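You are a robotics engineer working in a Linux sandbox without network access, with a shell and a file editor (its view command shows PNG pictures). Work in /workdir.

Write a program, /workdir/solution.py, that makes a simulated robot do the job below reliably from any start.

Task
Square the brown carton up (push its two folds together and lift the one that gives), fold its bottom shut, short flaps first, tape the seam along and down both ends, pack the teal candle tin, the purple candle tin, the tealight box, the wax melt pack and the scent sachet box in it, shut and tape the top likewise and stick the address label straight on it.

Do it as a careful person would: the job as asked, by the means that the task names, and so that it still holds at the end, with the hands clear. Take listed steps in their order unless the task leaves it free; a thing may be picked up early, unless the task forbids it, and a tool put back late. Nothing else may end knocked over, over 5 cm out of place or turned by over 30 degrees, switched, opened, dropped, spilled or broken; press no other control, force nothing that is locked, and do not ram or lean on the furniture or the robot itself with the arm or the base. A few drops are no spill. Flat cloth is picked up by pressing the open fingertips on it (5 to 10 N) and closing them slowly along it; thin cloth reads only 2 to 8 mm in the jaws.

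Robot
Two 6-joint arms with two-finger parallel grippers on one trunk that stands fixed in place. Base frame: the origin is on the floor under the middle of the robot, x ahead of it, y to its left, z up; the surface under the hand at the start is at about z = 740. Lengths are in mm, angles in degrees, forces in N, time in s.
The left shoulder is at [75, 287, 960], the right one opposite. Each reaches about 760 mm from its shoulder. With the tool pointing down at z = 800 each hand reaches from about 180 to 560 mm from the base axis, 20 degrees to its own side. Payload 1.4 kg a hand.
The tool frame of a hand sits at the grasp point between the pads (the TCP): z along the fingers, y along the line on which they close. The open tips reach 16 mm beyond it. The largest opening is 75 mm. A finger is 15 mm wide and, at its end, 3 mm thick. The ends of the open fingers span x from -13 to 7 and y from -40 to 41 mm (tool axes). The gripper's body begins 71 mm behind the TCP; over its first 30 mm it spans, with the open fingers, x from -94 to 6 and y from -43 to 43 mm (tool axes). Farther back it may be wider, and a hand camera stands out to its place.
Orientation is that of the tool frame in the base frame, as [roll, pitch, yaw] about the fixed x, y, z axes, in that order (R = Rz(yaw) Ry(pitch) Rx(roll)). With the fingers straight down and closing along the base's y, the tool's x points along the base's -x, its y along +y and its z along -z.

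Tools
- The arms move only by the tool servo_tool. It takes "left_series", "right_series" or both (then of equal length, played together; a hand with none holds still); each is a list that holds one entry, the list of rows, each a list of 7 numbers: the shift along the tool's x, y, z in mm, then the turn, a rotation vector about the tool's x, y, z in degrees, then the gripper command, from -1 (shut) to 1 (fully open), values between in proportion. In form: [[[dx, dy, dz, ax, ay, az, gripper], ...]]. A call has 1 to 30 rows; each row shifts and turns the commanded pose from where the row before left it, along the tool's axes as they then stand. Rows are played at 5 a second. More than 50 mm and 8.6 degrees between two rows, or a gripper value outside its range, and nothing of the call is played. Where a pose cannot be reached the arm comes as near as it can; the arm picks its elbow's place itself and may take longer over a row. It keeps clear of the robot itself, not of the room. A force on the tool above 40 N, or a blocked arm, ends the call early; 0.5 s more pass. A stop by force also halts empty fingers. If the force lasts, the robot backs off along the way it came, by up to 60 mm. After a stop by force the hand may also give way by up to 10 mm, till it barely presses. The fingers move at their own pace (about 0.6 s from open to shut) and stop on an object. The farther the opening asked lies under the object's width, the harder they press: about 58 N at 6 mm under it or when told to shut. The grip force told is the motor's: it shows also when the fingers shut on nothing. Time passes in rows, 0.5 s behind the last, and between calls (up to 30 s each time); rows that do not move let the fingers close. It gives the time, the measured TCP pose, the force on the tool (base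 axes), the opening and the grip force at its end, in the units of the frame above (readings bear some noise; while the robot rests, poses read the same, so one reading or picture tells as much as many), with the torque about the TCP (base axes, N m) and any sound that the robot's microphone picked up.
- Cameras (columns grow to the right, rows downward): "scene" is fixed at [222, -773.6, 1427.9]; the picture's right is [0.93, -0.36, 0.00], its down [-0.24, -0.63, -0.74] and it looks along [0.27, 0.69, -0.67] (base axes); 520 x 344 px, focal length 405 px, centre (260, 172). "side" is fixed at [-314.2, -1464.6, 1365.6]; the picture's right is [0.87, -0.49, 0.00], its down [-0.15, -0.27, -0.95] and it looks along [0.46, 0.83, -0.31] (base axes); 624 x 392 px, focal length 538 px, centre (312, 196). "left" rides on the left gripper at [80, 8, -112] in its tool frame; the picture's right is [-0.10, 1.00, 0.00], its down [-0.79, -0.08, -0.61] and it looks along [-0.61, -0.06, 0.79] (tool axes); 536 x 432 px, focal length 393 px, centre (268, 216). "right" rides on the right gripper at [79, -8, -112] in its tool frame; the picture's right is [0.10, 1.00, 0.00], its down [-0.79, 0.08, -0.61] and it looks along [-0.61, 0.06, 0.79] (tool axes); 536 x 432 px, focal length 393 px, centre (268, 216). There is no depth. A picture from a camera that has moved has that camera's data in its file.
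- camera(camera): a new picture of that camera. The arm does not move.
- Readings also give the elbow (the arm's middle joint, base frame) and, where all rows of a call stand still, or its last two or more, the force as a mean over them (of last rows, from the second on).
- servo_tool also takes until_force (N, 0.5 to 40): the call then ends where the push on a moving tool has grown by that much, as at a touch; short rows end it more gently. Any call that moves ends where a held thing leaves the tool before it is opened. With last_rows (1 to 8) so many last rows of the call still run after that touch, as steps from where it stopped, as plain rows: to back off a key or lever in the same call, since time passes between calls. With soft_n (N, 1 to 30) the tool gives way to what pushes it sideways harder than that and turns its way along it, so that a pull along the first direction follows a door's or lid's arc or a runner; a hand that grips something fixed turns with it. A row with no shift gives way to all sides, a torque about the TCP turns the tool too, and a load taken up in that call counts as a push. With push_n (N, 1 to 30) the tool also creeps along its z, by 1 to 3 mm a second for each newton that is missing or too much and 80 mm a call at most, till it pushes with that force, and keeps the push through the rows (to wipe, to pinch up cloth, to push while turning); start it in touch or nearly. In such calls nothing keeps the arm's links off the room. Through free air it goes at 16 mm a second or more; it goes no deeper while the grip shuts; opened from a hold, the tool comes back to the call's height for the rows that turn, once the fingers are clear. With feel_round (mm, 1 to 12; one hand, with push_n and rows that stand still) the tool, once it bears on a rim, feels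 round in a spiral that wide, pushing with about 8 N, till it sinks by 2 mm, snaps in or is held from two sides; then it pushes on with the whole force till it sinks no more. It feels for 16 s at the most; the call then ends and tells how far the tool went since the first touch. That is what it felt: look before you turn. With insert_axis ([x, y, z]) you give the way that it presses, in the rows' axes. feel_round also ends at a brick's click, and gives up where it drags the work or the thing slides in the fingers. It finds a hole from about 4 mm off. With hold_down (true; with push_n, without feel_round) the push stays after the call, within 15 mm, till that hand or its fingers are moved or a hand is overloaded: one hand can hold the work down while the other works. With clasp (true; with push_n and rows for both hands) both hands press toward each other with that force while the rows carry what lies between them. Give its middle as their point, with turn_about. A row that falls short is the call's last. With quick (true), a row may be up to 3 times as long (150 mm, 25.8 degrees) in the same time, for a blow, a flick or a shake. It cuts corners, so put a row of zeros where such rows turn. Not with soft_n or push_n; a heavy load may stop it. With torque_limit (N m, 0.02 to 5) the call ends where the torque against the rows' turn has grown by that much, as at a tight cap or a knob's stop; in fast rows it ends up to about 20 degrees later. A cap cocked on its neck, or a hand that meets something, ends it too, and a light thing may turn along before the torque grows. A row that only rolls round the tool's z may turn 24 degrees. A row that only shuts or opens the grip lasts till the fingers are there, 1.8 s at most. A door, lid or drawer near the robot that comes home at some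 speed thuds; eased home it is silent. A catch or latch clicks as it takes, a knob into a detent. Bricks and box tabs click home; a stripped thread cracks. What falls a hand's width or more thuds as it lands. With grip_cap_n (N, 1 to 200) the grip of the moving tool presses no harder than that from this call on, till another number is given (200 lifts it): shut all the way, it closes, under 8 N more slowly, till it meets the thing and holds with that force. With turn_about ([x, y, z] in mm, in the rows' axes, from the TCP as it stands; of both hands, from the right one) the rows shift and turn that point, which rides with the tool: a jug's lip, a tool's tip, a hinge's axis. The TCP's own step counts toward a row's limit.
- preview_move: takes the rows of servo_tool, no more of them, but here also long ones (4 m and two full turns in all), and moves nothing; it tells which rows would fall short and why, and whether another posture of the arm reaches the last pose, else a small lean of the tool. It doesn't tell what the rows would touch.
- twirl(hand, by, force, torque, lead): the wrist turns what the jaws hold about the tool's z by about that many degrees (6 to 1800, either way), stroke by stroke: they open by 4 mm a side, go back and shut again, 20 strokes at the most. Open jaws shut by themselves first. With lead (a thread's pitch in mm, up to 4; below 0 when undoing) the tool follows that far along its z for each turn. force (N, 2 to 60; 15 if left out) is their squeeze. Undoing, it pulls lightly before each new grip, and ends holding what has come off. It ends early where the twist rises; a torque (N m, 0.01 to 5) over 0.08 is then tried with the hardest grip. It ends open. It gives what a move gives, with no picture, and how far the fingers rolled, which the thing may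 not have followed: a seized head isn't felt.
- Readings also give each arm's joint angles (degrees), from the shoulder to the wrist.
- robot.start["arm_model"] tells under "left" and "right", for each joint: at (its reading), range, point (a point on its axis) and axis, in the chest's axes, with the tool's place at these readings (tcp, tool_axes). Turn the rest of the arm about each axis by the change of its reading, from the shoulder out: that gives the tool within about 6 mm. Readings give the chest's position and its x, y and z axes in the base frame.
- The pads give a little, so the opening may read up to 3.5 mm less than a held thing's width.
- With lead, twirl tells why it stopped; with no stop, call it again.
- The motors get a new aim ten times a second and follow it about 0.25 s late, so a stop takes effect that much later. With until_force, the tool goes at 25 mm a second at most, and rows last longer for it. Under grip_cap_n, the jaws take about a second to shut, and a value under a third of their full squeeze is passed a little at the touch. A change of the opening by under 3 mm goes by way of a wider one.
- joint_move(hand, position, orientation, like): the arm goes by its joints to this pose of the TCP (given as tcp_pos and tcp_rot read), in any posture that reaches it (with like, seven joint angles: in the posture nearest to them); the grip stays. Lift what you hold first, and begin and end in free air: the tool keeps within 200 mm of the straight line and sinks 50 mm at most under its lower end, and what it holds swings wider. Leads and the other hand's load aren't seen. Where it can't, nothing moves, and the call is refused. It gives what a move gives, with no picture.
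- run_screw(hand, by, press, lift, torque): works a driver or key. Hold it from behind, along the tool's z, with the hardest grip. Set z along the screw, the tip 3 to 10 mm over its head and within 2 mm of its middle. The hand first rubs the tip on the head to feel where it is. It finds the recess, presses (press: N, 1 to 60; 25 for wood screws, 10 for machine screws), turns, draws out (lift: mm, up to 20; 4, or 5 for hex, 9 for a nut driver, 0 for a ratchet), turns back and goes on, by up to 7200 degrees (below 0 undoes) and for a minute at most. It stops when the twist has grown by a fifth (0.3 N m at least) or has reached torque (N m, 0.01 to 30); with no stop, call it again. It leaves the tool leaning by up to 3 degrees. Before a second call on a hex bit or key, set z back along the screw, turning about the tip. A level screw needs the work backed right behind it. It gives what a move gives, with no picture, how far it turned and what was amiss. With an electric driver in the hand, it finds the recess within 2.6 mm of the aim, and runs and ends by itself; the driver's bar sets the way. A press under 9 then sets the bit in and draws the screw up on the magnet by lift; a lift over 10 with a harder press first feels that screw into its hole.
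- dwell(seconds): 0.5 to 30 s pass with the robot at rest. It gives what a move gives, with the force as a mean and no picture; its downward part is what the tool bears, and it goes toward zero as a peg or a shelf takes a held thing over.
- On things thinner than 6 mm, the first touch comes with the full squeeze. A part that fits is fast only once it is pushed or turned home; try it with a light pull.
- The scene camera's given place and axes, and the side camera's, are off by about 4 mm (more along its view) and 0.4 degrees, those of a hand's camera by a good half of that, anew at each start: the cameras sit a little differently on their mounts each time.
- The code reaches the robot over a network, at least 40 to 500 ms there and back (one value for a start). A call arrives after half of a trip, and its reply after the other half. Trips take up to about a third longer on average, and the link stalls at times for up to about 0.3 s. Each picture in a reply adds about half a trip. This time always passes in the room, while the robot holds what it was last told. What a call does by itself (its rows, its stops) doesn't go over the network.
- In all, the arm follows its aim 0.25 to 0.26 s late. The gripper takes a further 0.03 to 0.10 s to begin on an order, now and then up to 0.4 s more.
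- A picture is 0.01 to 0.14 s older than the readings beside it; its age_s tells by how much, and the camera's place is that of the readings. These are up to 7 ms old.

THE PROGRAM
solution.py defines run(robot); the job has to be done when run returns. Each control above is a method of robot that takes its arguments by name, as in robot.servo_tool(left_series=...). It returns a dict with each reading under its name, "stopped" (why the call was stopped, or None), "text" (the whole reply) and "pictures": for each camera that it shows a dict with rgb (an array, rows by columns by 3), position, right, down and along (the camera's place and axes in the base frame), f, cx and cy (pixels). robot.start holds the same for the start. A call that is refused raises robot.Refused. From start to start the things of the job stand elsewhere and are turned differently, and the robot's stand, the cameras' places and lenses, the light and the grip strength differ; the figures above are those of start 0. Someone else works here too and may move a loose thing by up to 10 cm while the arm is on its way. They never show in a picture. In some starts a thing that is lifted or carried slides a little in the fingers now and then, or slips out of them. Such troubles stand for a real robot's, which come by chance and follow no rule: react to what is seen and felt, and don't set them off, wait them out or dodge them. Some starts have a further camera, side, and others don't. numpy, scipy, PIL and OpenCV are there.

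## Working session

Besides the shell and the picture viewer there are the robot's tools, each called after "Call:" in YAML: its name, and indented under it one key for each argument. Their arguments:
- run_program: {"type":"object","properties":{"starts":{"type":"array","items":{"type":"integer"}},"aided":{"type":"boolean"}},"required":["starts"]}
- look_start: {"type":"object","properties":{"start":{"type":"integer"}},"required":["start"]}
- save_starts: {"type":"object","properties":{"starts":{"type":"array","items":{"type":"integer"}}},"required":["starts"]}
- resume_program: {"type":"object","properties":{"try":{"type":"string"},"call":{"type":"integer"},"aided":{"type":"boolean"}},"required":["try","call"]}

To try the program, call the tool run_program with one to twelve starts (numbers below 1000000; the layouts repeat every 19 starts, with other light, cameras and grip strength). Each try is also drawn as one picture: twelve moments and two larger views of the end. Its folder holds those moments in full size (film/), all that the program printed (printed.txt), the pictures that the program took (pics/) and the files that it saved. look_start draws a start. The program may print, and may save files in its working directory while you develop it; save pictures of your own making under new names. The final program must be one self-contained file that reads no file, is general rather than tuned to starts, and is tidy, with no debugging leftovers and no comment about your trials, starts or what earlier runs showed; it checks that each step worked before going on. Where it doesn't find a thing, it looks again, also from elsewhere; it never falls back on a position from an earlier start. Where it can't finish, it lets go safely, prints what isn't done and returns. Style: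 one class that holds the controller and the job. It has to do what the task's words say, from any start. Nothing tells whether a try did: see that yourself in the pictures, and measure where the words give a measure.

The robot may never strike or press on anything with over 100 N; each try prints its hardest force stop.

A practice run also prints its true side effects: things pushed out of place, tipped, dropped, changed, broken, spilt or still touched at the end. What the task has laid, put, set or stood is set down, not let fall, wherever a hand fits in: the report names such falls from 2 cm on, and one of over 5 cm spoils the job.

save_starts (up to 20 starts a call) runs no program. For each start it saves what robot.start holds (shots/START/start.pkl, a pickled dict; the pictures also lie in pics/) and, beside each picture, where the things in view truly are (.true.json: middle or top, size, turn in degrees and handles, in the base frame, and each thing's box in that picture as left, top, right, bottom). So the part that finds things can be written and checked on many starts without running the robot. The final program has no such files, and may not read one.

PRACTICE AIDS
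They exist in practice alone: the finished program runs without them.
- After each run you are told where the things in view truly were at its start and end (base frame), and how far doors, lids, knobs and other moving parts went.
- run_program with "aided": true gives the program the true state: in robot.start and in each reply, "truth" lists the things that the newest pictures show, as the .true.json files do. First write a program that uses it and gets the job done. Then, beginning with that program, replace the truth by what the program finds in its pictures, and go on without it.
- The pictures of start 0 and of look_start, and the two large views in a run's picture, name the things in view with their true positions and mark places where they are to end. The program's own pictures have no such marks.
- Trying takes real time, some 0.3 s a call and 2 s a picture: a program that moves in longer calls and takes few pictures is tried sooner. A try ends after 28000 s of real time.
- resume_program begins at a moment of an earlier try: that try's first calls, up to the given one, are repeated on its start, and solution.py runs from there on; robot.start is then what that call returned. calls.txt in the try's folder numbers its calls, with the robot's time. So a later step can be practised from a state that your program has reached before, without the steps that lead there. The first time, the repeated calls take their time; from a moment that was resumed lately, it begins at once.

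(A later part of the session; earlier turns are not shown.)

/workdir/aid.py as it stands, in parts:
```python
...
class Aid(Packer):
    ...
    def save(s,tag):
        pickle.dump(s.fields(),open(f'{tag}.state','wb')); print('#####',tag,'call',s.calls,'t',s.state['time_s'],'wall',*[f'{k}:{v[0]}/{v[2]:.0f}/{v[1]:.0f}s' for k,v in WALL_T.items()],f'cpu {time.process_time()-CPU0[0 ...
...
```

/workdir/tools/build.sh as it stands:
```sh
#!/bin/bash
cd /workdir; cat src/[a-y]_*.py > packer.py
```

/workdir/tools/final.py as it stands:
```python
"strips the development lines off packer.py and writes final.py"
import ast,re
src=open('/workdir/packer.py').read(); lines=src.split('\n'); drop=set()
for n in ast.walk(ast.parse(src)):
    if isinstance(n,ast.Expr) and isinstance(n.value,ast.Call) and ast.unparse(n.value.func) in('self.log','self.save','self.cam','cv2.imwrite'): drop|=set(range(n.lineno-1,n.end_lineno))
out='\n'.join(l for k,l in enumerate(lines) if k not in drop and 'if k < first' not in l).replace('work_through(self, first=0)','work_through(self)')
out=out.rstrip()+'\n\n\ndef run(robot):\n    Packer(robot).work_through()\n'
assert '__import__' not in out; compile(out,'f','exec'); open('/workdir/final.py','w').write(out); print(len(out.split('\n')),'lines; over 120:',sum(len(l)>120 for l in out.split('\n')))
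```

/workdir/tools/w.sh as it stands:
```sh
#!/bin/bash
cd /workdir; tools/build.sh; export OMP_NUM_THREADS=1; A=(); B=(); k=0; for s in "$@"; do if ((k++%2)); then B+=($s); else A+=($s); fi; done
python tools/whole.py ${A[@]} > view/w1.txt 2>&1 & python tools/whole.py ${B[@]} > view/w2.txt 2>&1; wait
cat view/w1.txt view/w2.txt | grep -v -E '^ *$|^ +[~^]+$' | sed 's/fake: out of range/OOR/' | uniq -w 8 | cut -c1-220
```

```bash
cd /workdir; cp /tmp/final_B.py solution.py; R=$(ls -dt runs/117*|head -1); cat $R/log.txt | cut -c1-250 | sed 's/ c(.*)y[-0-9]*t[0-9]* \([fkl]\)/ \1/; s/ [fklr]bf=90//g; s/ [klr]w=[0-9]*//g' | head -70; ls $R/pics | tr '\n' ' '
```

```text
1 realign left 1 0.3 C(446 -121 792)y-57t90
2 realign right 2 0.3 C(446 -121 792)y-57t90
3 spot carton (395 -168 -57) moved (-1 -0 -1) 0.97 1.00 err ?
3 plan folding 0.92 [-28. -57.  67.   0. -47.  10.  18.  20.  44.] 0.7s
6 spot carton (393 -171 -57) moved (-3 -2 -1) 1.00 0.47 err (10 -6 -0)
7 pl None (0 -1 -0) (-0 1 2) L(388 -41 890)(-2 2 0) R(477 -250 882)(3 -1 -0) C(446 -121 792)y-57t90 ftf=-4 ltf=5
8 pl None (0 -1 1) (-10 6 2) L(393 -50 889)(-4 7 2) R(479 -242 883)(5 -3 1) C(446 -121 792)y-57t90 ftf=-4 ltf=15 rtf=7
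9 pl None (0 -2 1) (-16 10 3) L(393 -51 889)(-1 5 -1) R(474 -240 882)(3 -4 -0) C(446 -121 792)y-57t90 ftf=-4 ltf=16 rtf=11
10 pl None (1 -2 2) (-19 13 4) L(393 -50 889)(-2 4 0) R(471 -239 883)(4 -3 -0) C(446 -121 792)y-57t90 ftf=-4 ltf=16 rtf=13
11 pl None (2 -4 3) (-16 6 0) L(398 -57 886)(-4 7 3) R(458 -218 880)(5 -3 3) C(446 -121 792)y-57t90 ftf=-4 ltf=27 rtf=44
12 pl None (1 -5 5) (-13 1 -2) L(399 -58 886)(-4 5 1) R(458 -220 879)(1 -1 3) C(446 -121 792)y-57t90 ftf=-4 ltf=28 rtf=44
13 pl None (1 -6 6) (-11 2 -1) L(398 -58 886)(-2 5 1) R(459 -225 876)(-0 -2 2) C(446 -121 792)y-57t90 ftf=-4 ltf=28 rtf=43
14 pl None (2 -7 6) (-16 6 -3) L(403 -65 882)(-4 7 1) R(459 -220 868)(5 -2 3) C(446 -121 792)y-57t90 ftf=-4 ltf=39 rtf=54
15 pl None (1 -6 6) (-18 9 -2) L(403 -67 882)(-2 6 2) R(457 -218 867)(1 -4 2) C(446 -121 792)y-57t90 ftf=-4 ltf=41 rtf=57
16 pl None (1 -4 3) (-17 7 -4) L(407 -74 877)(-3 6 2) R(450 -207 855)(5 -1 3) C(446 -121 792)y-57t90 ftf=-4 ltf=52 rtf=78
17 pl None (1 -2 -2) (-12 1 -4) L(410 -78 871)(-4 6 4) R(444 -200 838)(4 1 3) C(446 -121 792)y-57t90 ftf=-4 ltf=61 rtf=97
18 pl None (-1 1 -6) (-7 -4 -3) L(411 -78 868)(-3 3 4) R(444 -202 837)(0 1 1) C(446 -121 792)y-57t90 ftf=-4 ltf=64 rtf=97
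19 pl None (-3 3 -10) (-3 -7 -2) L(411 -78 869)(-2 2 3) R(445 -203 837)(-0 2 1) C(446 -121 792)y-57t90 ftf=-4 ltf=64 rtf=97
20 pl None (-6 6 -16) (0 -10 -2) L(412 -80 862)(-2 3 5) R(447 -206 823)(-0 3 3) C(446 -121 792)y-57t90 ftf=-4 ltf=71 rtf=112
21 pl None (-6 8 -17) (3 -12 -1) L(410 -79 857)(-1 1 5) R(448 -207 822)(-2 2 3) C(446 -121 792)y-57t90 ftf=-4 ltf=75 rtf=113
22 pl None (-6 10 -18) (10 -18 -6) L(410 -78 848)(-2 1 5) R(447 -209 815)(-15 2 30) C(446 -121 792)y-57t90 ftf=-4 ltf=87 rtf=114
23 pl None (-6 11 -18) (-2 -19 -9) L(410 -77 847)(0 0 5) R(462 -212 817)(-12 2 26) C(458 -124 792)y-56t90 ftf=-4 ltf=87 rtf=114
24 pl None (-6 11 -19) (-10 -21 -12) L(410 -77 847)(0 0 5) R(462 -212 816)(-10 2 24) C(458 -124 792)y-56t90 ftf=-4 ltf=87 rtf=114
  STOP 25 stopped in row 2 (right hand): the force on the tool passed its limit at 45 N (the readings are from after the stop); the commanded pose is now the measured one
25 pl stopped in row 2 (right hand): the force on the tool passed its limit at 45 N (the readings are from after the stop); the commanded pose is now the measured one (0 0 0) (0 0 0) L(414 -84 856)(1 -1 2) R(465 -208 820)(-7 -1 13) C(459 -123 792)y-5
28 held [[2.0, 3.4, 4.4, 4.1, 3.1, 4.5, 4.8], [6.5, 2.9, 5.1, 4.8, 2.4, 3.8, 11.1]] miss [20. 28.] L(414 -84 856)(1 -1 2) R(465 -208 820)(-7 -1 13) C(459 -123 792)y-55t90 ftf=-4 ltf=77 rtf=114
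31 let go L(409 -87 855)(2 -1 2) R(494 -280 937)(0 0 -0) C(459 -124 792)y-55t90 ltf=78 rtf=68
31 plan folding 1.00 [ 59. -34.   1. -11.  -6.   7.  27.  15.  13.] 0.4s
32 realign right 4 1.9 L(409 -87 856)(2 -1 3) R(270 -186 941)(2 -1 1) C(459 -124 792)y-55t90 ltf=78 rtf=68
  STOP 45 stopped in row 2 (right hand): the force on the tool passed its limit at 50 N (the readings are from after the stop); the commanded pose is now the measured one
48 held [[1.8, 9.7, 14.2, 16.2]] miss [16. 61.] L(423 -78 859)(1 2 -0) R(313 -138 900)(-2 -1 3) C(473 -111 792)y-53t90 ktf=7 ltf=78 rtf=68
50 let go L(422 -78 859)(0 1 2) R(277 -182 938)(-1 1 -2) C(473 -111 792)y-53t90 ltf=78 rtf=68
51 let go L(368 -18 937)(-1 -1 -2) R(277 -182 939)(-1 0 -0) C(460 -109 792)y-49t90 ltf=47 rtf=68
Traceback (most recent call last):
  File "/workdir/aid.py", line 82, in run
    try: f(robot)
         ~^^^^^^^
  File "solution.py", line 18, in job
    p.shut_top()
    ~~~~~~~~~~^^
  File "/workdir/packer.py", line 2067, in shut_top
    self.fold_long((0, 90), (0, 58), (0, 50), (35, 60, 80))
    ~~~~~~~~~~~~~~^^^^^^^^^^^^^^^^^^^^^^^^^^^^^^^^^^^^^^^^^
  File "/workdir/aid.py", line 166, in f
    try: return getattr(super(Aid,s),name)(*a,**k)
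                ~~~~~~~~~~~~~~~~~~~~~~~~~~^^^^^^^^
  File "/workdir/packer.py", line 2044, in fold_long
    raise Failed('a long flap could not be folded')
packer.Failed: a long flap could not be folded

893_scene.json 893_scene.png 896_scene.json 896_scene.png 899_scene.json 899_scene.png 919_left.json 919_left.png 920_right.json 920_right.png 921_scene.json 921_scene.png 939_left.json 939_left.png 940_right.json 940_right.png 941_scene.json 941_scene.png 
```

```bash
cd /workdir; ls; ls runs/117_start1008/pics | tail -30
```

```text
__pycache__
aid.py
dev.py
final.py
kin.py
packer.py
pics
probe.py
runs
shots
solution.py
src
start0
tools
view
893_scene.json
893_scene.png
896_scene.json
896_scene.png
899_scene.json
899_scene.png
919_left.json
919_left.png
920_right.json
920_right.png
921_scene.json
921_scene.png
939_left.json
939_left.png
940_right.json
940_right.png
941_scene.json
941_scene.png
```

```bash
cd /workdir; tools/build.sh; python3 tools/final.py; wc -l final.py solution.py; diff final.py /tmp/final_B.py
```

```text
2589 lines; over 120: 0
  2588 final.py
  2566 solution.py
  5154 total
2184a2185
>         self.find_seam()
2187,2195d2187
<     def refold(self, down):
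<         """Lifts the left hand off long flaps that did not go down under it, and folds both once more."""
<         self.move('left', down, shifted(down, 100 * UP), step=10)
<         self.holding.clear()
<         self.reshape((153, self.top, 35))
<         for ends, radii in (((0, 90), (-6, 55)), ((90, 0), (55, -6))):
<             self.locate()
<             self.attempt(self.fold_long, ends, radii, 50)
< 
2197c2189
<         """Corrects the carton's place by the line between the pressed flaps. Tells whether the left camera sees one."""
---
>         """Corrects the carton's place by the line that the left camera sees between the pressed flaps."""
2208d2199
<         return marks.max() > 0.045
2275,2276c2266,2268
<     def tape(self, down):
<         """Tapes the seam and both its ends, while the left hand holds the carton, at first from this pose."""
---
>     def tape(self):
>         """Tapes the seam and both its ends, while the left hand holds the carton."""
>         down = self.hold_flaps()
2375,2376c2367,2368
<     def lay_label(self, place, down, along, width, force):
<         """Lays the label down. The right hand, this far open, presses on its far half while the left one lets go."""
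---
>     def lay_label(self, place, down):
>         """Lays the label down. The right hand presses on its far end while the left one lets go."""
2378c2370
<             return {'right': at_tip(within(place, along, 0, self.top + vec(60, 3)), tool(*stance))}
---
>             return {'right': at_tip(within(place, 28, 0, self.top + vec(60, 3)), tool(*stance))}
2383c2375
<                                 lambda: self.obstacles(CARTON), lambda: self.blocks[CARTON], width)
---
>                                 lambda: self.obstacles(CARTON), lambda: self.blocks[CARTON], 0)
2385c2377
<         self.move('right', press, pushing('right', press, -force * UP), step=10)
---
>         self.move('right', press, pushing('right', press, -12 * UP), step=10)
2404,2406c2396,2397
<         """Takes the label from its feeder and lays it on the carton. If it clings to a finger, it is laid anew."""
<         down = None
<         for press in ((28, 0, 14), (22, 26, 20), (16, 0, 24), (28, 34, 24), (22, 0, 24)):
---
>         """Takes the label from its feeder and lays it on the carton."""
>         for _ in range(3):
2408,2411c2399
<             if down:
<                 self.set_grip('left', 0, rest=2)
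<             else:
<                 self.label, grip = self.take_label()
---
>             self.label, grip = self.take_label()
2414,2416c2402,2403
<                 self.lay_label(self.label, down, *press)
<                 if not self.attempt(self.find_label, self.label):
<                     return
---
>                 self.lay_label(self.label, down)
>                 return
2418c2405
<         raise Failed('the label could not be laid on the carton')
---
>         raise Failed('the label could not be taken')
2492,2494c2479
<         """Tapes the carton at a place. Its long flaps have to meet under the left hand first."""
<         refolds = 2
<         for _ in range(6):
---
>         for _ in range(5):
2498,2504c2483
<                 down = self.hold_flaps()
<                 if not self.find_seam() and refolds:
<                     refolds -= 1
<                     self.refold(down)
<                     continue
<                 refolds = 0
<                 self.tape(down)
---
>                 self.tape()
2515,2516c2494
<             lying = self.form == LYING
<             if lying:
---
>             if self.form == LYING:
2521c2499
<             if self.inspect(LYING, SEALED) == SEALED and (lying or self.contrasts()[0].mean() < 0.12):
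---
>             if self.inspect(LYING, SEALED) == SEALED and self.contrasts()[0].mean() < 0.12:
```

```bash
cd /workdir; python3 -c "
from PIL import Image
ims=[Image.open('runs/117_start1008/pics/'+n+'.png').convert('RGB') for n in ['919_left','920_right','921_scene','939_left','940_right','941_scene']]
W=Image.new('RGB',(536*2+780,516*2))
for i,im in enumerate(ims):
    if i%3==2: im=im.resize((780,516),Image.LANCZOS)
    W.paste(im,((i%3)*536,(i//3)*516))
W.save('view/stop117.png')
"; cp final.py solution.py; cp final.py /tmp/final_C.py; (timeout 70 tools/w.sh 104 110 | grep -v slack | head -20)
```

```text
The job is done.
104 flat [ 435. -200.  -95.] work [ 400. -160.  -56.] final [ 435. -200.  -64.] 32s
   |square |upend folding:0.37 |far |shut |tape |upright |goods |end
The job is done.
110 flat [ 360. -344.  -98.] work [ 405. -200.  -62.] final [ 425. -220.  -62.] 28s
   |square stand_up:-0.03 
 |upend folding:0.41 |far |shut |tape |upright |goods |near2 |shut2 hold_aside:0.46 |tape2 |laid |label |gun
```

View /workdir/view/stop117.png

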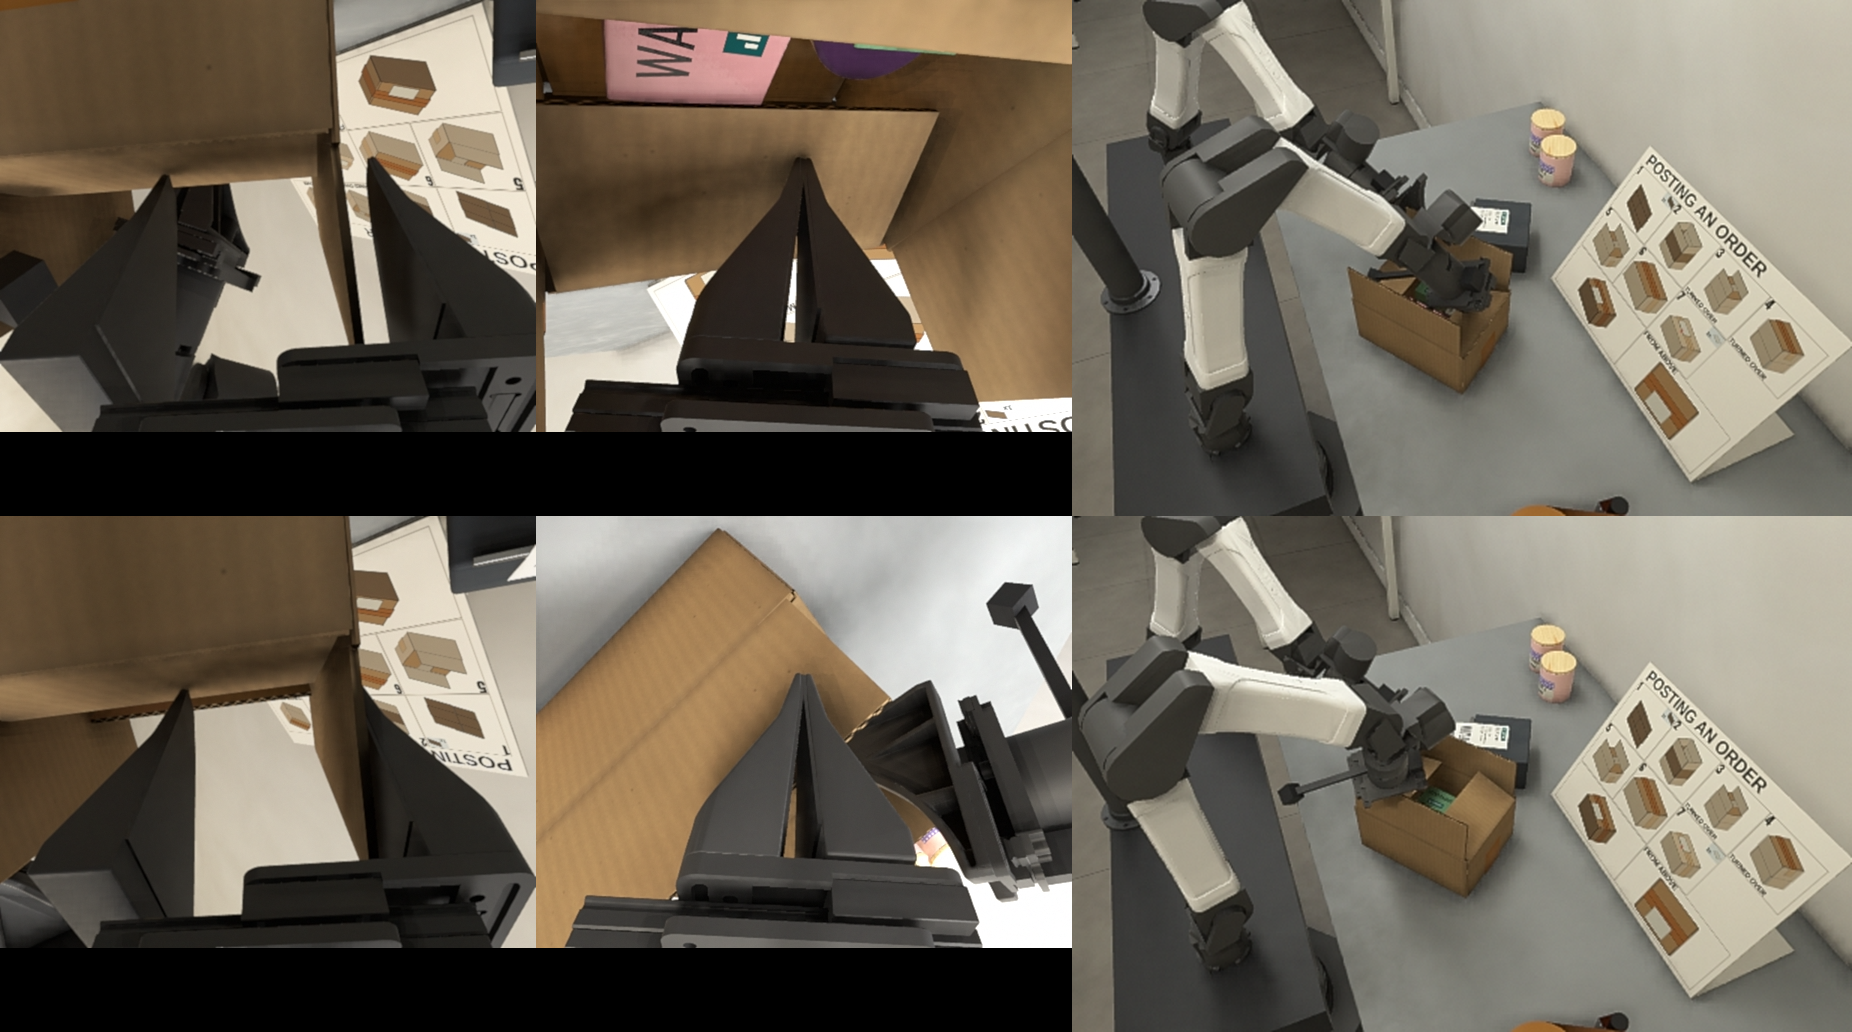

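```bash
cd /workdir; sed -n 2165,2290p final.py; sed -n 2360,2588p final.py
```

```text
        self.sag['right'] -= 0.4 * np.clip(across, -5, 5) * axes[:, 1]
        return along, height

    def heard(self, sound):
        return sound in self.state.get('heard', '')

    def hold_flaps(self):
        """Presses both long flaps down with the left hand's open fingers."""
        def make(pitch, along):
            return {'left': at_tip(self.on_carton(along, 0, vec(75, 20, 3)), tool(self.places[CARTON][2], pitch))}

        numbers = self.approach(CARTON, make, [(37, 40, 43), (-65, -60, -50)], lambda: self.obstacles(CARTON),
                                lambda: [], OPEN)
        above, low, down = spelled(make, numbers)['left']
        self.settle('left', above)
        self.move('left', low, step=10)
        self.set_grip('left', 50)
        self.move('left', pushing('left', down, -6 * UP), pushing('left', down, -19 * UP), step=5)
        self.holding.add('left')
        self.reshape((153, self.top, 90))
        return down

    def refold(self, down):
        """Lifts the left hand off long flaps that did not go down under it, and folds both once more."""
        self.move('left', down, shifted(down, 100 * UP), step=10)
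        self.holding.clear()
        self.reshape((153, self.top, 35))
        for ends, radii in (((0, 90), (-6, 55)), ((90, 0), (55, -6))):
            self.locate()
            self.attempt(self.fold_long, ends, radii, 50)

    def find_seam(self):
        """Corrects the carton's place by the line between the pressed flaps. Tells whether the left camera sees one."""
        view = self.look('left')
        along, across = np.arange(-90, 91, 6), np.arange(-30, 30.1, 0.5)
        shade = sample(view, view.hsv[..., 2], self.on_carton(along[:, None], across, CARD))
        lines = np.minimum(np.nan_to_num(np.abs(shade / ndimage.median_filter(shade, (1, 21)) - 1)), 0.15)
        middles, slopes = np.meshgrid(np.arange(-20, 20.1, 0.5), np.arange(-0.1, 0.101, 0.005))
        columns = np.round(2 * (middles[..., None] + slopes[..., None] * along - across[0])).astype(int)
        marks = lines[np.arange(len(along)), columns].mean(-1)
        middle, slope = middles.flat[marks.argmax()], slopes.flat[marks.argmax()]
        if marks.max() > 0.045:
            self.note(CARTON, vec(*self.on_carton(0, middle, 0)[:2], self.places[CARTON][2] + np.degrees(slope)))
        return marks.max() > 0.045

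    def hold_aside(self, down):
        """Takes the left hand out of the gun's way, to press on the carton beside the seam."""
        path = [self.taping(*row) for row in filled(TAPING, 2)]

        def make(along, *stance):
            pos, rot = at_tip(self.on_carton(along, 60, 3 + np.zeros(len(path))), tool(*stance))
            return {'left': (pos, rot), 'right': tuple(np.array(parts) + 0 * like for parts, like
                                                       in zip(zip(*path), (pos, rot)))}

        numbers, _ = self.plan(make, [(-85, -20, 50), (-110, -35, 30), (0, 25, 60), (-75, -30, 10)],
                               self.obstacles(CARTON), self.blocks[CARTON], 0)
        aside = spelled(make, numbers)['left'][0]
        back = -rz(self.places[CARTON][2])[:, 0]
        self.move('left', down, shifted(down, 22 * UP + 5 * back), shifted(down, 42 * UP + 30 * back), step=10)
        self.gather({'left': shifted(aside, 30 * UP)})
        self.move('left', aside, pushing('left', aside, -12 * UP), pushing('left', aside, -25 * UP), step=8)
        return aside

    def tape_up(self):
        """Lays the tape up the right end and over its edge. Returns the height at which the roller runs on the top.

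        The push is eased at the edge, where the soft arm would else shoot on over the top.
        """
        low = max(-68, 43 - self.top)
        self.settle('right', self.taping(145, low, 0), step=15)
        self.roll(125, low, 0, -1)
        wall = self.roll(120, low, 0, -2.5)[0]
        for height in (low, -44, -21):
            self.roll(wall - 3, height, 0, -5.5)
        for height in (-21, *range(-10, 35, 4)):
            along, level = self.roll(wall, height, 0, -2.3)
            if along < wall - 14:
                break
        level = self.roll(along, level, 3, 0, 6)[1]
        for lift in (0, 4, 8):
            along, height = self.roll(45, level + lift, 12, 0, 6.5)
            if along < 65:
                return height
        raise Failed('the tape gun did not get over the edge')

    def tape_down(self, level):
        """Lays the tape along the top and down the left end, and tilts the gun till its blade cuts it."""
        for along, _, lean in filled(TAPING[:4], 2)[1:]:
            level = self.roll(along, level, lean, 0, 6.5)[1]
        for along in range(-95, -165, -5):
            wall, height = self.roll(along, level, lean, 0, 6.5)
            if height < level - 5.5:
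                break
        self.roll(wall + 3, level - 27, lean)
        wall = self.roll(along - 9, level - 27, lean, 2)[0]
        push = 5.5
        for aim in np.linspace(level - 28, level - 76, 4):
            wall, height = self.roll(wall, aim, lean, push)
            if height > aim + 20:
                self.roll(wall - 12, aim, lean)
                wall, height = self.roll(wall - 3, aim, lean, push)
            if wall > along + 30:
                raise Failed('the tape gun did not get down the left end')
            push += 0.6 * (not self.heard('rip'))
        for lean, lift in ((56, 0), (50, 0), (44, 0), (38, 0), (35, 5), (32, 10), (27, 17)):
            self.roll(wall, aim + lift, lean, push)
            if self.heard('snap'):
                break
        self.move('right', self.taping(wall - 30, aim + 10, 45), step=12)

    def tape(self, down):
        """Tapes the seam and both its ends, while the left hand holds the carton, at first from this pose."""
        self.take_gun([(-43, -42, -41), (179, 180, 181), (-16, -15, -14)])
        self.align_roller()
        level = self.tape_up()
        self.holding.add('right')
        aside = self.hold_aside(down)
        self.tape_down(level)
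        self.move('left', aside, shifted(aside, 40 * UP), step=15)
        self.holding.clear()
        self.park('left')
        self.lay_gun(self.places[GUN])

    def contrasts(self, ends=False):
        """How much stronger and redder the colour is where the tape belongs than beside it: on top, and on the ends."""
        across, depths = np.arange(-57, 58, 3), np.arange(12, 37, 4)[:, None]
        def shape(numbers):
            *shift, yaw, droop, roll = numbers
            return [prism(102, 62, 0, 1, (33, 0)) @ (rz(place[2] + yaw) @ ry(droop) @ rx(roll)).T + pinch + shift]

        views = [self.peek('right', within(place, 0, 0, self.top + 50), 300, (10, 20, 0))]
        numbers = fit(views, 'white', shape, vec(0, 0, 0, 0, grip[1] + 10, 0), (30, 12, 5))
        agreed = match(views, 'white', shape(numbers))[0]
        if agreed < 0.45:
            before = self.places[LABEL]
            view = self.peek('right', within(before, 0, 0, LABEL_HEIGHT), 450)
            if self.spot(LABEL, [view, self.look('scene')]) and np.abs(self.places[LABEL] - before).max() < 40:
                return None
            self.note(LABEL, before)
        return down

    def lay_label(self, place, down, along, width, force):
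        """Lays the label down. The right hand, this far open, presses on its far half while the left one lets go."""
        def make(*stance):
            return {'right': at_tip(within(place, along, 0, self.top + vec(60, 3)), tool(*stance))}

        self.settle('left', shifted(down, 60 * UP))
        self.move('left', down, step=8)
        numbers = self.approach(CARTON, make, [(-30, 30, 110), (-10, 15, 45), (-20, 0, 50)],
                                lambda: self.obstacles(CARTON), lambda: self.blocks[CARTON], width)
        above, press = spelled(make, numbers)['right']
        self.move('right', press, pushing('right', press, -force * UP), step=10)
        self.grip['left'] = 14
        self.shift('left', 7 * UP, rest=3)
        self.shift('left', -60 * rz(place[2])[:, 0], step=6)
        self.holding.clear()
        self.move('right', press, above, step=15)
        self.park('left')

    def find_label(self, place):
        """Finds the label on the carton, near a place."""
        parts = [prism(102, 62, self.top + CARD, self.top + CARD + 1)]
        for stance in ((0, 15, 0), (50, 25, 0)):
            views = [self.peek('right', within(place, 0, 0, self.top), 330, stance)]
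            found = fit(views, 'white', lambda place: placed(parts, place), vec(*place), (30, 12, 5))
            if match(views, 'white', placed(parts, found))[0] > 0.6:
                return found
        raise Failed('the label is not on the carton')

    def stick_label(self):
        """Takes the label from its feeder and lays it on the carton. If it clings to a finger, it is laid anew."""
        down = None
        for press in ((28, 0, 14), (22, 26, 20), (16, 0, 24), (28, 34, 24), (22, 0, 24)):
            self.locate()
            if down:
                self.set_grip('left', 0, rest=2)
            else:
                self.label, grip = self.take_label()
            down = self.aim_label(self.label, grip)
            if down:
                self.lay_label(self.label, down, *press)
                if not self.attempt(self.find_label, self.label):
                    return
            self.holding.clear()
        raise Failed('the label could not be laid on the carton')

    def smooth_label(self):
        """Dabs the whole label down with the right hand's open fingertips, and checks that it lies straight."""
        place = self.find_label(self.label)
        for width in (24, 70):
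            self.grip['right'] = width
            for across in (-19, 0, 19):
                pose = at_tip(within(place, 0, across, self.top + 3), tool(place[2] + 90, 10))
                self.travel('right', shifted(pose, 20 * UP))
                self.move('right', pose, pushing('right', pose, -14 * UP), pose, shifted(pose, 20 * UP), step=10)
        self.shift('right', 60 * UP)
        if abs(self.find_label(place)[2] - self.label[2]) > 10:
            raise Failed('the label is askew')

    # The job

    def locate(self):
        """Takes the hands out of the way and finds the carton. While its flaps are open, it may have gone skew."""
        for hand in HANDS:
            self.park(hand)
        agreed = self.spot(CARTON, [self.look('scene')])
        if self.form in (TUBE, UPENDED) and agreed < 0.72:
            self.inspect(self.form)
        elif not agreed:
            self.seek(CARTON)

    def bring(self, goal, height=0, leeway=1):
        """Takes the carton to a place, unless it is about there. A squared one is clasped at this height."""
        for tries in range(5):
            self.locate()
            if (np.abs(self.places[CARTON] - goal) < vec(12, 15, 3) * (leeway + tries / 2)).all():
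                return
            if height:
                self.shove(goal, [(0, height + rise) for rise in (1.5, *[5.5] * 6, 2.5)])
            else:
                self.drag(goal)
        raise Failed('the carton could not be brought to its place')

    def prepare(self):
        self.survey()
        self.lay_out()

    def square_up(self):
        self.clear_zone()
        for _ in range(5):
            self.bring(self.flat)
            if self.square():
                scene = self.look('scene')
                if not self.spot(CARTON, [scene], 0.8):
                    self.shapes[CARTON], self.form = SHAPES[CARTON], None
                    if self.spot(CARTON, [scene], 0.8):
                        continue
                    self.inspect(TUBE)
                return
        raise Failed('the carton does not open')

    def upend(self):
        """Stands the carton on its top flaps and sees to it that its walls are square."""
        for _ in range(7):
            if self.form == TUBE and self.skew > 18:
                self.reopen()
            elif self.form == TUBE:
                self.stand_up(TUBE, UPENDED)
            elif abs(self.skew) > 8:
                self.true_up(self.skew)
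            elif (np.abs(self.places[CARTON] - self.work) > (45, 55, 12)).any():
                self.bring(self.work, 0.55 * self.top, 2)
            else:
                return
            self.inspect(UPENDED, TUBE)
        raise Failed('the carton could not be stood up square')

    def seal(self, place):
        """Tapes the carton at a place. Its long flaps have to meet under the left hand first."""
        refolds = 2
        for _ in range(6):
            self.bring_gun(self.ready)
            self.bring(place, 0.55 * self.top)
            try:
                down = self.hold_flaps()
                if not self.find_seam() and refolds:
                    refolds -= 1
                    self.refold(down)
                    continue
                refolds = 0
                self.tape(down)
            except (Slipped, Failed):
                self.regain_gun()
                continue
            if self.taped():
                return
        raise Failed('the tape does not cover the seam')

    def right_way_up(self):
        """Tips the carton on its side and stands it on its taped bottom. It may swing on to that by itself."""
        for _ in range(6):
            lying = self.form == LYING
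            if lying:
                self.stand_up(LYING, UPRIGHT)
            else:
                self.bring(self.work, 0.55 * self.top)
                self.shove(self.work, TIPPING)
            if self.inspect(LYING, SEALED) == SEALED and (lying or self.contrasts()[0].mean() < 0.12):
                self.reshape(UPRIGHT)
                self.bring(self.work, 0.55 * self.top, 3)
                return
        raise Failed('the carton could not be stood on its bottom')

    def tidy_up(self):
        if self.gun_home is not None:
            self.bring_gun(self.gun_home)
        for hand in HANDS:
            self.park(hand)

    def back_off(self):
        """Puts what the hands hold back where it lay, and takes them out of the way."""
        if self.weight['right'] is not None:
            self.regain_gun()
        self.holding.clear()
        for hand in HANDS:
            if self.held[hand] is not None:
                name, pose = self.taken
                if self.width(hand) > 5:
                    self.settle_over(hand, pose, 50)
                    self.put(hand, name, pose)
                    self.note(name, self.places[name])
                self.lose(hand, name)
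            self.free(hand)
        for hand in HANDS:
            self.park(hand)

    def attempt(self, step, *arguments):
        """Does a step. Returns what went wrong, or None."""
        try:
            step(*arguments)
        except Exception as trouble:
            return str(trouble) or type(trouble).__name__
        return None

    def work_through(self):
        """Does the steps in their order, each with up to three attempts."""
        steps = [('find the things', self.prepare),
                 ('square the carton', self.square_up),
                 ('upend it', self.upend),
                 ("fold the bottom's short flaps and far flap", self.shut_bottom),
                 ("fold the bottom's near flap", self.fold_long, (0, 90), (-6, 55), 50),
                 ('tape the bottom', lambda: self.seal(self.work)),
                 ('stand the carton upright', self.right_way_up),
                 *((f'pack the {name}', self.pack, name) for name in GOODS),
                 ("fold the top's short flaps and near flap", self.shut_top),
                 ("fold the top's far flap", self.fold_long, (90, 0), (55, -6), 50),
                 ('tape the top', lambda: self.seal(self.final)),
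                 ('lay the label on', self.stick_label),
                 ('press it down straight', self.smooth_label),
                 ('put the tape gun back', self.tidy_up)]
        for k, (_, *step) in enumerate(steps):
            for _ in range(3):
                trouble = self.attempt(*step)
                if not trouble:
                    break
                self.attempt(self.back_off)
            else:
                self.attempt(self.tidy_up)
                print(f'Gave up: {trouble}. Not done:', '; '.join(what for what, *_ in steps[k:]))
                return
        print('The job is done.')


def run(robot):
    Packer(robot).work_through()
```

```bash
cd /workdir; for d in runs/11[3-7]_*; do f=$(ls -tr $d/pics 2>/dev/null | head -1); l=$(ls -t $d/pics 2>/dev/null| head -1); echo $d $(stat -c %y $d/pics/$f | cut -c12-19) $(stat -c %y $d/pics/$l | cut -c12-19) $(stat -c %y $d/calls.txt | cut -c12-19) $(wc -l < $d/calls.txt) $(ls $d/pics | wc -l); done; cmp solution.py final.py
```

```text
runs/113_start0 00:00:00 00:00:00 00:00:00 9 8
runs/114_start100 00:00:00 00:00:00 00:00:00 982 298
runs/114_start102 00:00:00 00:00:00 00:00:00 1162 350
runs/114_start103 00:00:00 00:00:00 00:00:00 789 484
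runs/114_start104 00:00:00 00:00:00 00:00:00 675 184
runs/114_start105 00:00:00 00:00:00 00:00:00 944 262
runs/114_start106 00:00:00 00:00:00 00:00:00 660 204
runs/114_start107 00:00:00 00:00:00 00:00:00 886 232
runs/114_start110 00:00:00 00:00:00 00:00:00 1132 318
runs/114_start96 00:00:00 00:00:00 00:00:00 1158 330
runs/114_start97 00:00:00 00:00:00 00:00:00 278 170
runs/114_start98 00:00:00 00:00:00 00:00:00 898 254
runs/114_start99 00:00:00 00:00:00 00:00:00 896 248
runs/115_start102 00:00:00 00:00:00 00:00:00 1155 298
runs/115_start104 00:00:00 00:00:00 00:00:00 898 234
runs/115_start106 00:00:00 00:00:00 00:00:00 894 256
runs/115_start108 00:00:00 00:00:00 00:00:00 971 264
runs/115_start109 00:00:00 00:00:00 00:00:00 947 252
runs/115_start110 00:00:00 00:00:00 00:00:00 851 234
runs/115_start111 00:00:00 00:00:00 00:00:00 946 244
runs/115_start112 00:00:00 00:00:00 00:00:00 895 246
runs/115_start113 00:00:00 00:00:00 00:00:00 864 226
runs/115_start114 00:00:00 00:00:00 00:00:00 827 226
runs/115_start120 00:00:00 00:00:00 00:00:00 821 222
runs/115_start97 00:00:00 00:00:00 00:00:00 1004 270
runs/116_start1000 00:00:00 00:00:00 00:00:00 669 212
runs/116_start1001 00:00:00 00:00:00 00:00:00 955 262
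runs/116_start1002 00:00:00 00:00:00 00:00:00 917 248
runs/116_start1003 00:00:00 00:00:00 00:00:00 819 228
runs/116_start1004 00:00:00 00:00:00 00:00:00 462 178
runs/116_start1005 00:00:00 00:00:00 00:00:00 462 202
runs/116_start1006 00:00:00 00:00:00 00:00:00 940 230
runs/116_start1007 00:00:00 00:00:00 00:00:00 975 278
runs/116_start1008 00:00:00 00:00:00 00:00:00 1018 286
runs/116_start1009 00:00:00 00:00:00 00:00:00 1196 362
runs/116_start1010 00:00:00 00:00:00 00:00:00 708 222
runs/116_start1011 00:00:00 00:00:00 00:00:00 881 256
runs/117_start1008 00:00:00 00:00:00 00:00:00 878 18
```

Call:
run_program:
  starts: [1012,1013,1014,1015]

```text
start 1012: the program ran to its end; ended at 1753 s after 971 calls; force stops 0; side effects: none; picture: runs/118_start1012/film.png
truly, at the start (base frame, mm): brown carton middle [457.0, -281.0, 742.0], turned -65.0 degrees; candle tin middle [479.0, -50.0, 759.0], turned -138.0 degrees; brown carton inside top [417.0, -299.0, 818.0], turned -65.0 degrees; candle tin middle [374.0, 222.0, 759.0], turned 138.0 degrees; tealight box middle [380.0, -17.0, 758.0], turned 123.0 degrees; wax melt pack middle [415.0, 96.0, 752.0], turned -93.0 degrees; scent sachet box middle [516.0, 105.0, 751.0], turned 50.0 degrees; address label middle [603.0, 8.0, 815.0], turned -93.0 degrees; brown carton left bottom flap middle [367.0, -289.0, 748.0], turned to 0.0 degrees (shut 90.0, open 0.0); brown carton left wall middle [445.0, -254.0, 748.0], turned to 2.0 degrees (shut 90.0, open 0.0); brown carton front bottom flap middle [376.0, -318.0, 742.0], turned to 0.0 degrees (shut 90.0, open 0.0); brown carton left top flap middle [522.0, -218.0, 748.0], turned to 0.0 degrees (shut 90.0, open 0.0); brown carton front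 top flap middle [538.0, -244.0, 742.0], turned to 0.0 degrees (shut 90.0, open 0.0); brown carton back bottom flap middle [438.0, -454.0, 751.0], turned to 0.0 degrees (shut 90.0, open 0.0); brown carton back wall middle [519.0, -417.0, 751.0], turned to 178.0 degrees (shut 90.0, open 0.0); brown carton right bottom flap middle [455.0, -480.0, 744.0], turned to -0.0 degrees (shut 90.0, open 0.0)
truly, at the end (base frame, mm): brown carton middle [506.0, -151.0, 792.0], turned -62.0 degrees; candle tin middle [457.0, -141.0, 766.0], turned -17.0 degrees; brown carton inside top [438.0, -186.0, 748.0], turned -62.0 degrees; candle tin middle [487.0, -187.0, 765.0], turned 138.0 degrees; tealight box middle [413.0, -194.0, 765.0], turned 120.0 degrees; wax melt pack middle [403.0, -174.0, 795.0], turned 116.0 degrees; scent sachet box middle [464.0, -159.0, 795.0], turned 119.0 degrees; address label middle [385.0, -174.0, 845.0], turned -152.0 degrees
truly, parts that move: brown carton left bottom flap turns from 90 (shut) to 0 (open) degrees: 0 at the start, 0 to 155.3 on the way, 89.7 at the end; brown carton left wall turns from 90 (shut) to 0 (open) degrees: 2 at the start, 2 to 135 on the way, 88.9 at the end; brown carton front bottom flap turns from 90 (shut) to 0 (open) degrees: 0 at the start, -2.7 to 90.4 on the way, 90 at the end; brown carton left top flap turns from 90 (shut) to 0 (open) degrees: 0 at the start, 0 to 97.8 on the way, 89.8 at the end; brown carton front top flap turns from 90 (shut) to 0 (open) degrees: 0 at the start, -12.5 to 90.2 on the way, 90.1 at the end; brown carton back bottom flap turns from 90 (shut) to 0 (open) degrees: 0 at the start, -11.8 to 90.5 on the way, 90 at the end; brown carton back wall turns from 90 (shut) to 0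 (open) degrees: 178 at the start, 45 to 178 on the way, 91.1 at the end; brown carton right bottom flap turns from 90 (shut) to 0 (open) degrees: -0 at the start, -0 to 157.1 on the way, 89.7 at the end
The job is done.

start 1013: the program ran to its end; ended at 1675 s after 886 calls; force stops 1, the hardest at 40 N; side effects: none; picture: runs/118_start1013/film.png
truly, at the start (base frame, mm): brown carton middle [358.0, -112.0, 742.0], turned -81.0 degrees; candle tin middle [275.0, 85.0, 759.0], turned -64.0 degrees; brown carton inside top [314.0, -119.0, 818.0], turned -81.0 degrees; candle tin middle [393.0, 316.0, 759.0], turned 105.0 degrees; tealight box middle [418.0, 120.0, 758.0], turned -86.0 degrees; wax melt pack middle [321.0, 178.0, 752.0], turned 166.0 degrees; scent sachet box middle [493.0, 245.0, 751.0], turned 130.0 degrees; address label middle [575.0, 28.0, 815.0], turned -72.0 degrees; brown carton left wall middle [354.0, -82.0, 748.0], turned to 2.0 degrees (shut 90.0, open 0.0); brown carton left bottom flap middle [270.0, -95.0, 748.0], turned to 0.0 degrees (shut 90.0, open 0.0); brown carton front bottom flap middle [270.0, -125.0, 742.0], turned to 0.0 degrees (shut 90.0, open 0.0); brown carton left top flap middle [438.0, -70.0, 748.0], turned to 0.0 degrees (shut 90.0, open 0.0); brown carton front top flap middle [446.0, -99.0, 742.0], turned to 0.0 degrees (shut 90.0, open 0.0); brown carton back wall middle [380.0, -260.0, 751.0], turned to 178.0 degrees (shut 90.0, open 0.0); brown carton back bottom flap middle [293.0, -274.0, 751.0], turned to 0.0 degrees (shut 90.0, open 0.0); brown carton back top flap middle [468.0, -247.0, 751.0], turned to 0.0 degrees (shut 90.0, open 0.0)
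truly, at the end (base frame, mm): brown carton middle [504.0, -167.0, 792.0], turned -64.0 degrees; candle tin middle [458.0, -147.0, 766.0], turned -139.0 degrees; brown carton inside top [435.0, -200.0, 748.0], turned -64.0 degrees; candle tin middle [486.0, -194.0, 765.0], turned 89.0 degrees; tealight box middle [414.0, -207.0, 765.0], turned -67.0 degrees; wax melt pack middle [403.0, -188.0, 795.0], turned -66.0 degrees; scent sachet box middle [456.0, -167.0, 796.0], turned -65.0 degrees; address label middle [411.0, -200.0, 845.0], turned -156.0 degrees
truly, parts that move: brown carton left wall turns from 90 (shut) to 0 (open) degrees: 2 at the start, 2 to 135 on the way, 88.6 at the end; brown carton left bottom flap turns from 90 (shut) to 0 (open) degrees: 0 at the start, 0 to 163.3 on the way, 89.7 at the end; brown carton front bottom flap turns from 90 (shut) to 0 (open) degrees: 0 at the start, 0 to 90.5 on the way, 90 at the end; brown carton left top flap turns from 90 (shut) to 0 (open) degrees: 0 at the start, -0.9 to 112.5 on the way, 90 at the end; brown carton front top flap turns from 90 (shut) to 0 (open) degrees: 0 at the start, -35.9 to 90.3 on the way, 90.3 at the end; brown carton back wall turns from 90 (shut) to 0 (open) degrees: 178 at the start, 45 to 178 on the way, 91.4 at the end; brown carton back bottom flap turns from 90 (shut) to 0 (open) degrees: 0 at the start, -13.7 to 90.4 on the way, 90 at the end; brown carton back top flap turns from 90 (shut) to 0 (open) degrees: 0 at the start, -35.2 to 90.3 on the way, 90.1 at the end
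The job is done.

start 1014: the program ran to its end; ended at 1849 s after 964 calls; force stops 1, the hardest at 40 N; side effects: none; picture: runs/118_start1014/film.png
truly, at the start (base frame, mm): brown carton middle [504.0, -257.0, 742.0], turned -72.0 degrees; candle tin middle [579.0, 43.0, 759.0], turned 100.0 degrees; brown carton inside top [461.0, -271.0, 818.0], turned -72.0 degrees; candle tin middle [469.0, 71.0, 759.0], turned -118.0 degrees; tealight box middle [492.0, -45.0, 758.0], turned -58.0 degrees; wax melt pack middle [751.0, 139.0, 752.0], turned -56.0 degrees; scent sachet box middle [617.0, 195.0, 751.0], turned -44.0 degrees; address label middle [691.0, -37.0, 815.0], turned -66.0 degrees; brown carton left bottom flap middle [413.0, -255.0, 748.0], turned to 0.0 degrees (shut 90.0, open 0.0); brown carton front bottom flap middle [419.0, -285.0, 742.0], turned to 0.0 degrees (shut 90.0, open 0.0); brown carton left wall middle [494.0, -228.0, 748.0], turned to 2.0 degrees (shut 90.0, open 0.0); brown carton back bottom flap middle [466.0, -427.0, 751.0], turned to 0.0 degrees (shut 90.0, open 0.0); brown carton left top flap middle [575.0, -202.0, 748.0], turned to 0.0 degrees (shut 90.0, open 0.0); brown carton right bottom flap middle [479.0, -455.0, 744.0], turned to -0.0 degrees (shut 90.0, open 0.0); brown carton back wall middle [551.0, -399.0, 751.0], turned to 178.0 degrees (shut 90.0, open 0.0); brown carton front top flap middle [588.0, -229.0, 742.0], turned to 0.0 degrees (shut 90.0, open 0.0)
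truly, at the end (base frame, mm): brown carton middle [508.0, -165.0, 792.0], turned -62.0 degrees; candle tin middle [461.0, -153.0, 766.0], turned 177.0 degrees; brown carton inside top [441.0, -202.0, 748.0], turned -62.0 degrees; candle tin middle [493.0, -197.0, 765.0], turned -166.0 degrees; tealight box middle [416.0, -210.0, 765.0], turned -64.0 degrees; wax melt pack middle [408.0, -195.0, 795.0], turned 115.0 degrees; scent sachet box middle [462.0, -175.0, 795.0], turned 117.0 degrees; address label middle [374.0, -155.0, 845.0], turned 177.0 degrees
truly, parts that move: brown carton left bottom flap turns from 90 (shut) to 0 (open) degrees: 0 at the start, 0 to 160.4 on the way, 89.7 at the end; brown carton front bottom flap turns from 90 (shut) to 0 (open) degrees: 0 at the start, -0.5 to 90.5 on the way, 90 at the end; brown carton left wall turns from 90 (shut) to 0 (open) degrees: 2 at the start, 2 to 135 on the way, 88.7 at the end; brown carton back bottom flap turns from 90 (shut) to 0 (open) degrees: 0 at the start, -13.5 to 90.4 on the way, 90 at the end; brown carton left top flap turns from 90 (shut) to 0 (open) degrees: 0 at the start, -0.3 to 113.7 on the way, 89.9 at the end; brown carton right bottom flap turns from 90 (shut) to 0 (open) degrees: -0 at the start, -0 to 145.8 on the way, 89.7 at the end; brown carton back wall turns from 90 (shut) to 0 (open) degrees: 178 at the start, 45 to 178 on the way, 91.3 at the end; brown carton front top flap turns from 90 (shut) to 0 (open) degrees: 0 at the start, -13 to 90.3 on the way, 90.2 at the end
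Gave up: the label is askew. Not done: press it down straight; put the tape gun back

start 1015: the program ran to its end; ended at 1606 s after 896 calls; force stops 0; side effects: none; picture: runs/118_start1015/film.png
truly, at the start (base frame, mm): brown carton middle [474.0, -159.0, 742.0], turned -96.0 degrees; candle tin middle [335.0, 19.0, 759.0], turned 11.0 degrees; brown carton inside top [429.0, -154.0, 818.0], turned -96.0 degrees; candle tin middle [444.0, 324.0, 759.0], turned 39.0 degrees; tealight box middle [452.0, 130.0, 758.0], turned -43.0 degrees; wax melt pack middle [630.0, 242.0, 752.0], turned -130.0 degrees; scent sachet box middle [510.0, 219.0, 751.0], turned -8.0 degrees; address label middle [600.0, 90.0, 815.0], turned -116.0 degrees; brown carton left bottom flap middle [392.0, -120.0, 748.0], turned to 0.0 degrees (shut 90.0, open 0.0); brown carton front bottom flap middle [385.0, -149.0, 742.0], turned to 0.0 degrees (shut 90.0, open 0.0); brown carton left wall middle [477.0, -129.0, 748.0], turned to 2.0 degrees (shut 90.0, open 0.0); brown carton back bottom flap middle [369.0, -298.0, 751.0], turned to 0.0 degrees (shut 90.0, open 0.0); brown carton right bottom flap middle [369.0, -329.0, 744.0], turned to -0.0 degrees (shut 90.0, open 0.0); brown carton back wall middle [457.0, -308.0, 751.0], turned to 178.0 degrees (shut 90.0, open 0.0); brown carton left top flap middle [561.0, -138.0, 748.0], turned to 0.0 degrees (shut 90.0, open 0.0); brown carton front top flap middle [562.0, -169.0, 742.0], turned to 0.0 degrees (shut 90.0, open 0.0)
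truly, at the end (base frame, mm): brown carton middle [506.0, -159.0, 792.0], turned -63.0 degrees; candle tin middle [456.0, -145.0, 766.0], turned 161.0 degrees; brown carton inside top [438.0, -193.0, 748.0], turned -63.0 degrees; candle tin middle [487.0, -190.0, 765.0], turned 20.0 degrees; tealight box middle [420.0, -204.0, 765.0], turned -60.0 degrees; wax melt pack middle [404.0, -179.0, 795.0], turned -64.0 degrees; scent sachet box middle [463.0, -165.0, 796.0], turned 119.0 degrees; address label middle [389.0, -177.0, 845.0], turned -150.0 degrees
truly, parts that move: brown carton left bottom flap turns from 90 (shut) to 0 (open) degrees: 0 at the start, 0 to 162 on the way, 89.7 at the end; brown carton front bottom flap turns from 90 (shut) to 0 (open) degrees: 0 at the start, 0 to 90.5 on the way, 90 at the end; brown carton left wall turns from 90 (shut) to 0 (open) degrees: 2 at the start, 2 to 135 on the way, 88.9 at the end; brown carton back bottom flap turns from 90 (shut) to 0 (open) degrees: 0 at the start, -13.5 to 90.5 on the way, 90 at the end; brown carton right bottom flap turns from 90 (shut) to 0 (open) degrees: -0 at the start, -0 to 157.2 on the way, 89.7 at the end; brown carton back wall turns from 90 (shut) to 0 (open) degrees: 178 at the start, 45 to 178 on the way, 91.1 at the end; brown carton left top flap turns from 90 (shut) to 0 (open) degrees: 0 at the start, 0 to 107.2 on the way, 90 at the end; brown carton front top flap turns from 90 (shut) to 0 (open) degrees: 0 at the start, -13.5 to 90.3 on the way, 90.3 at the end
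The job is done.
```

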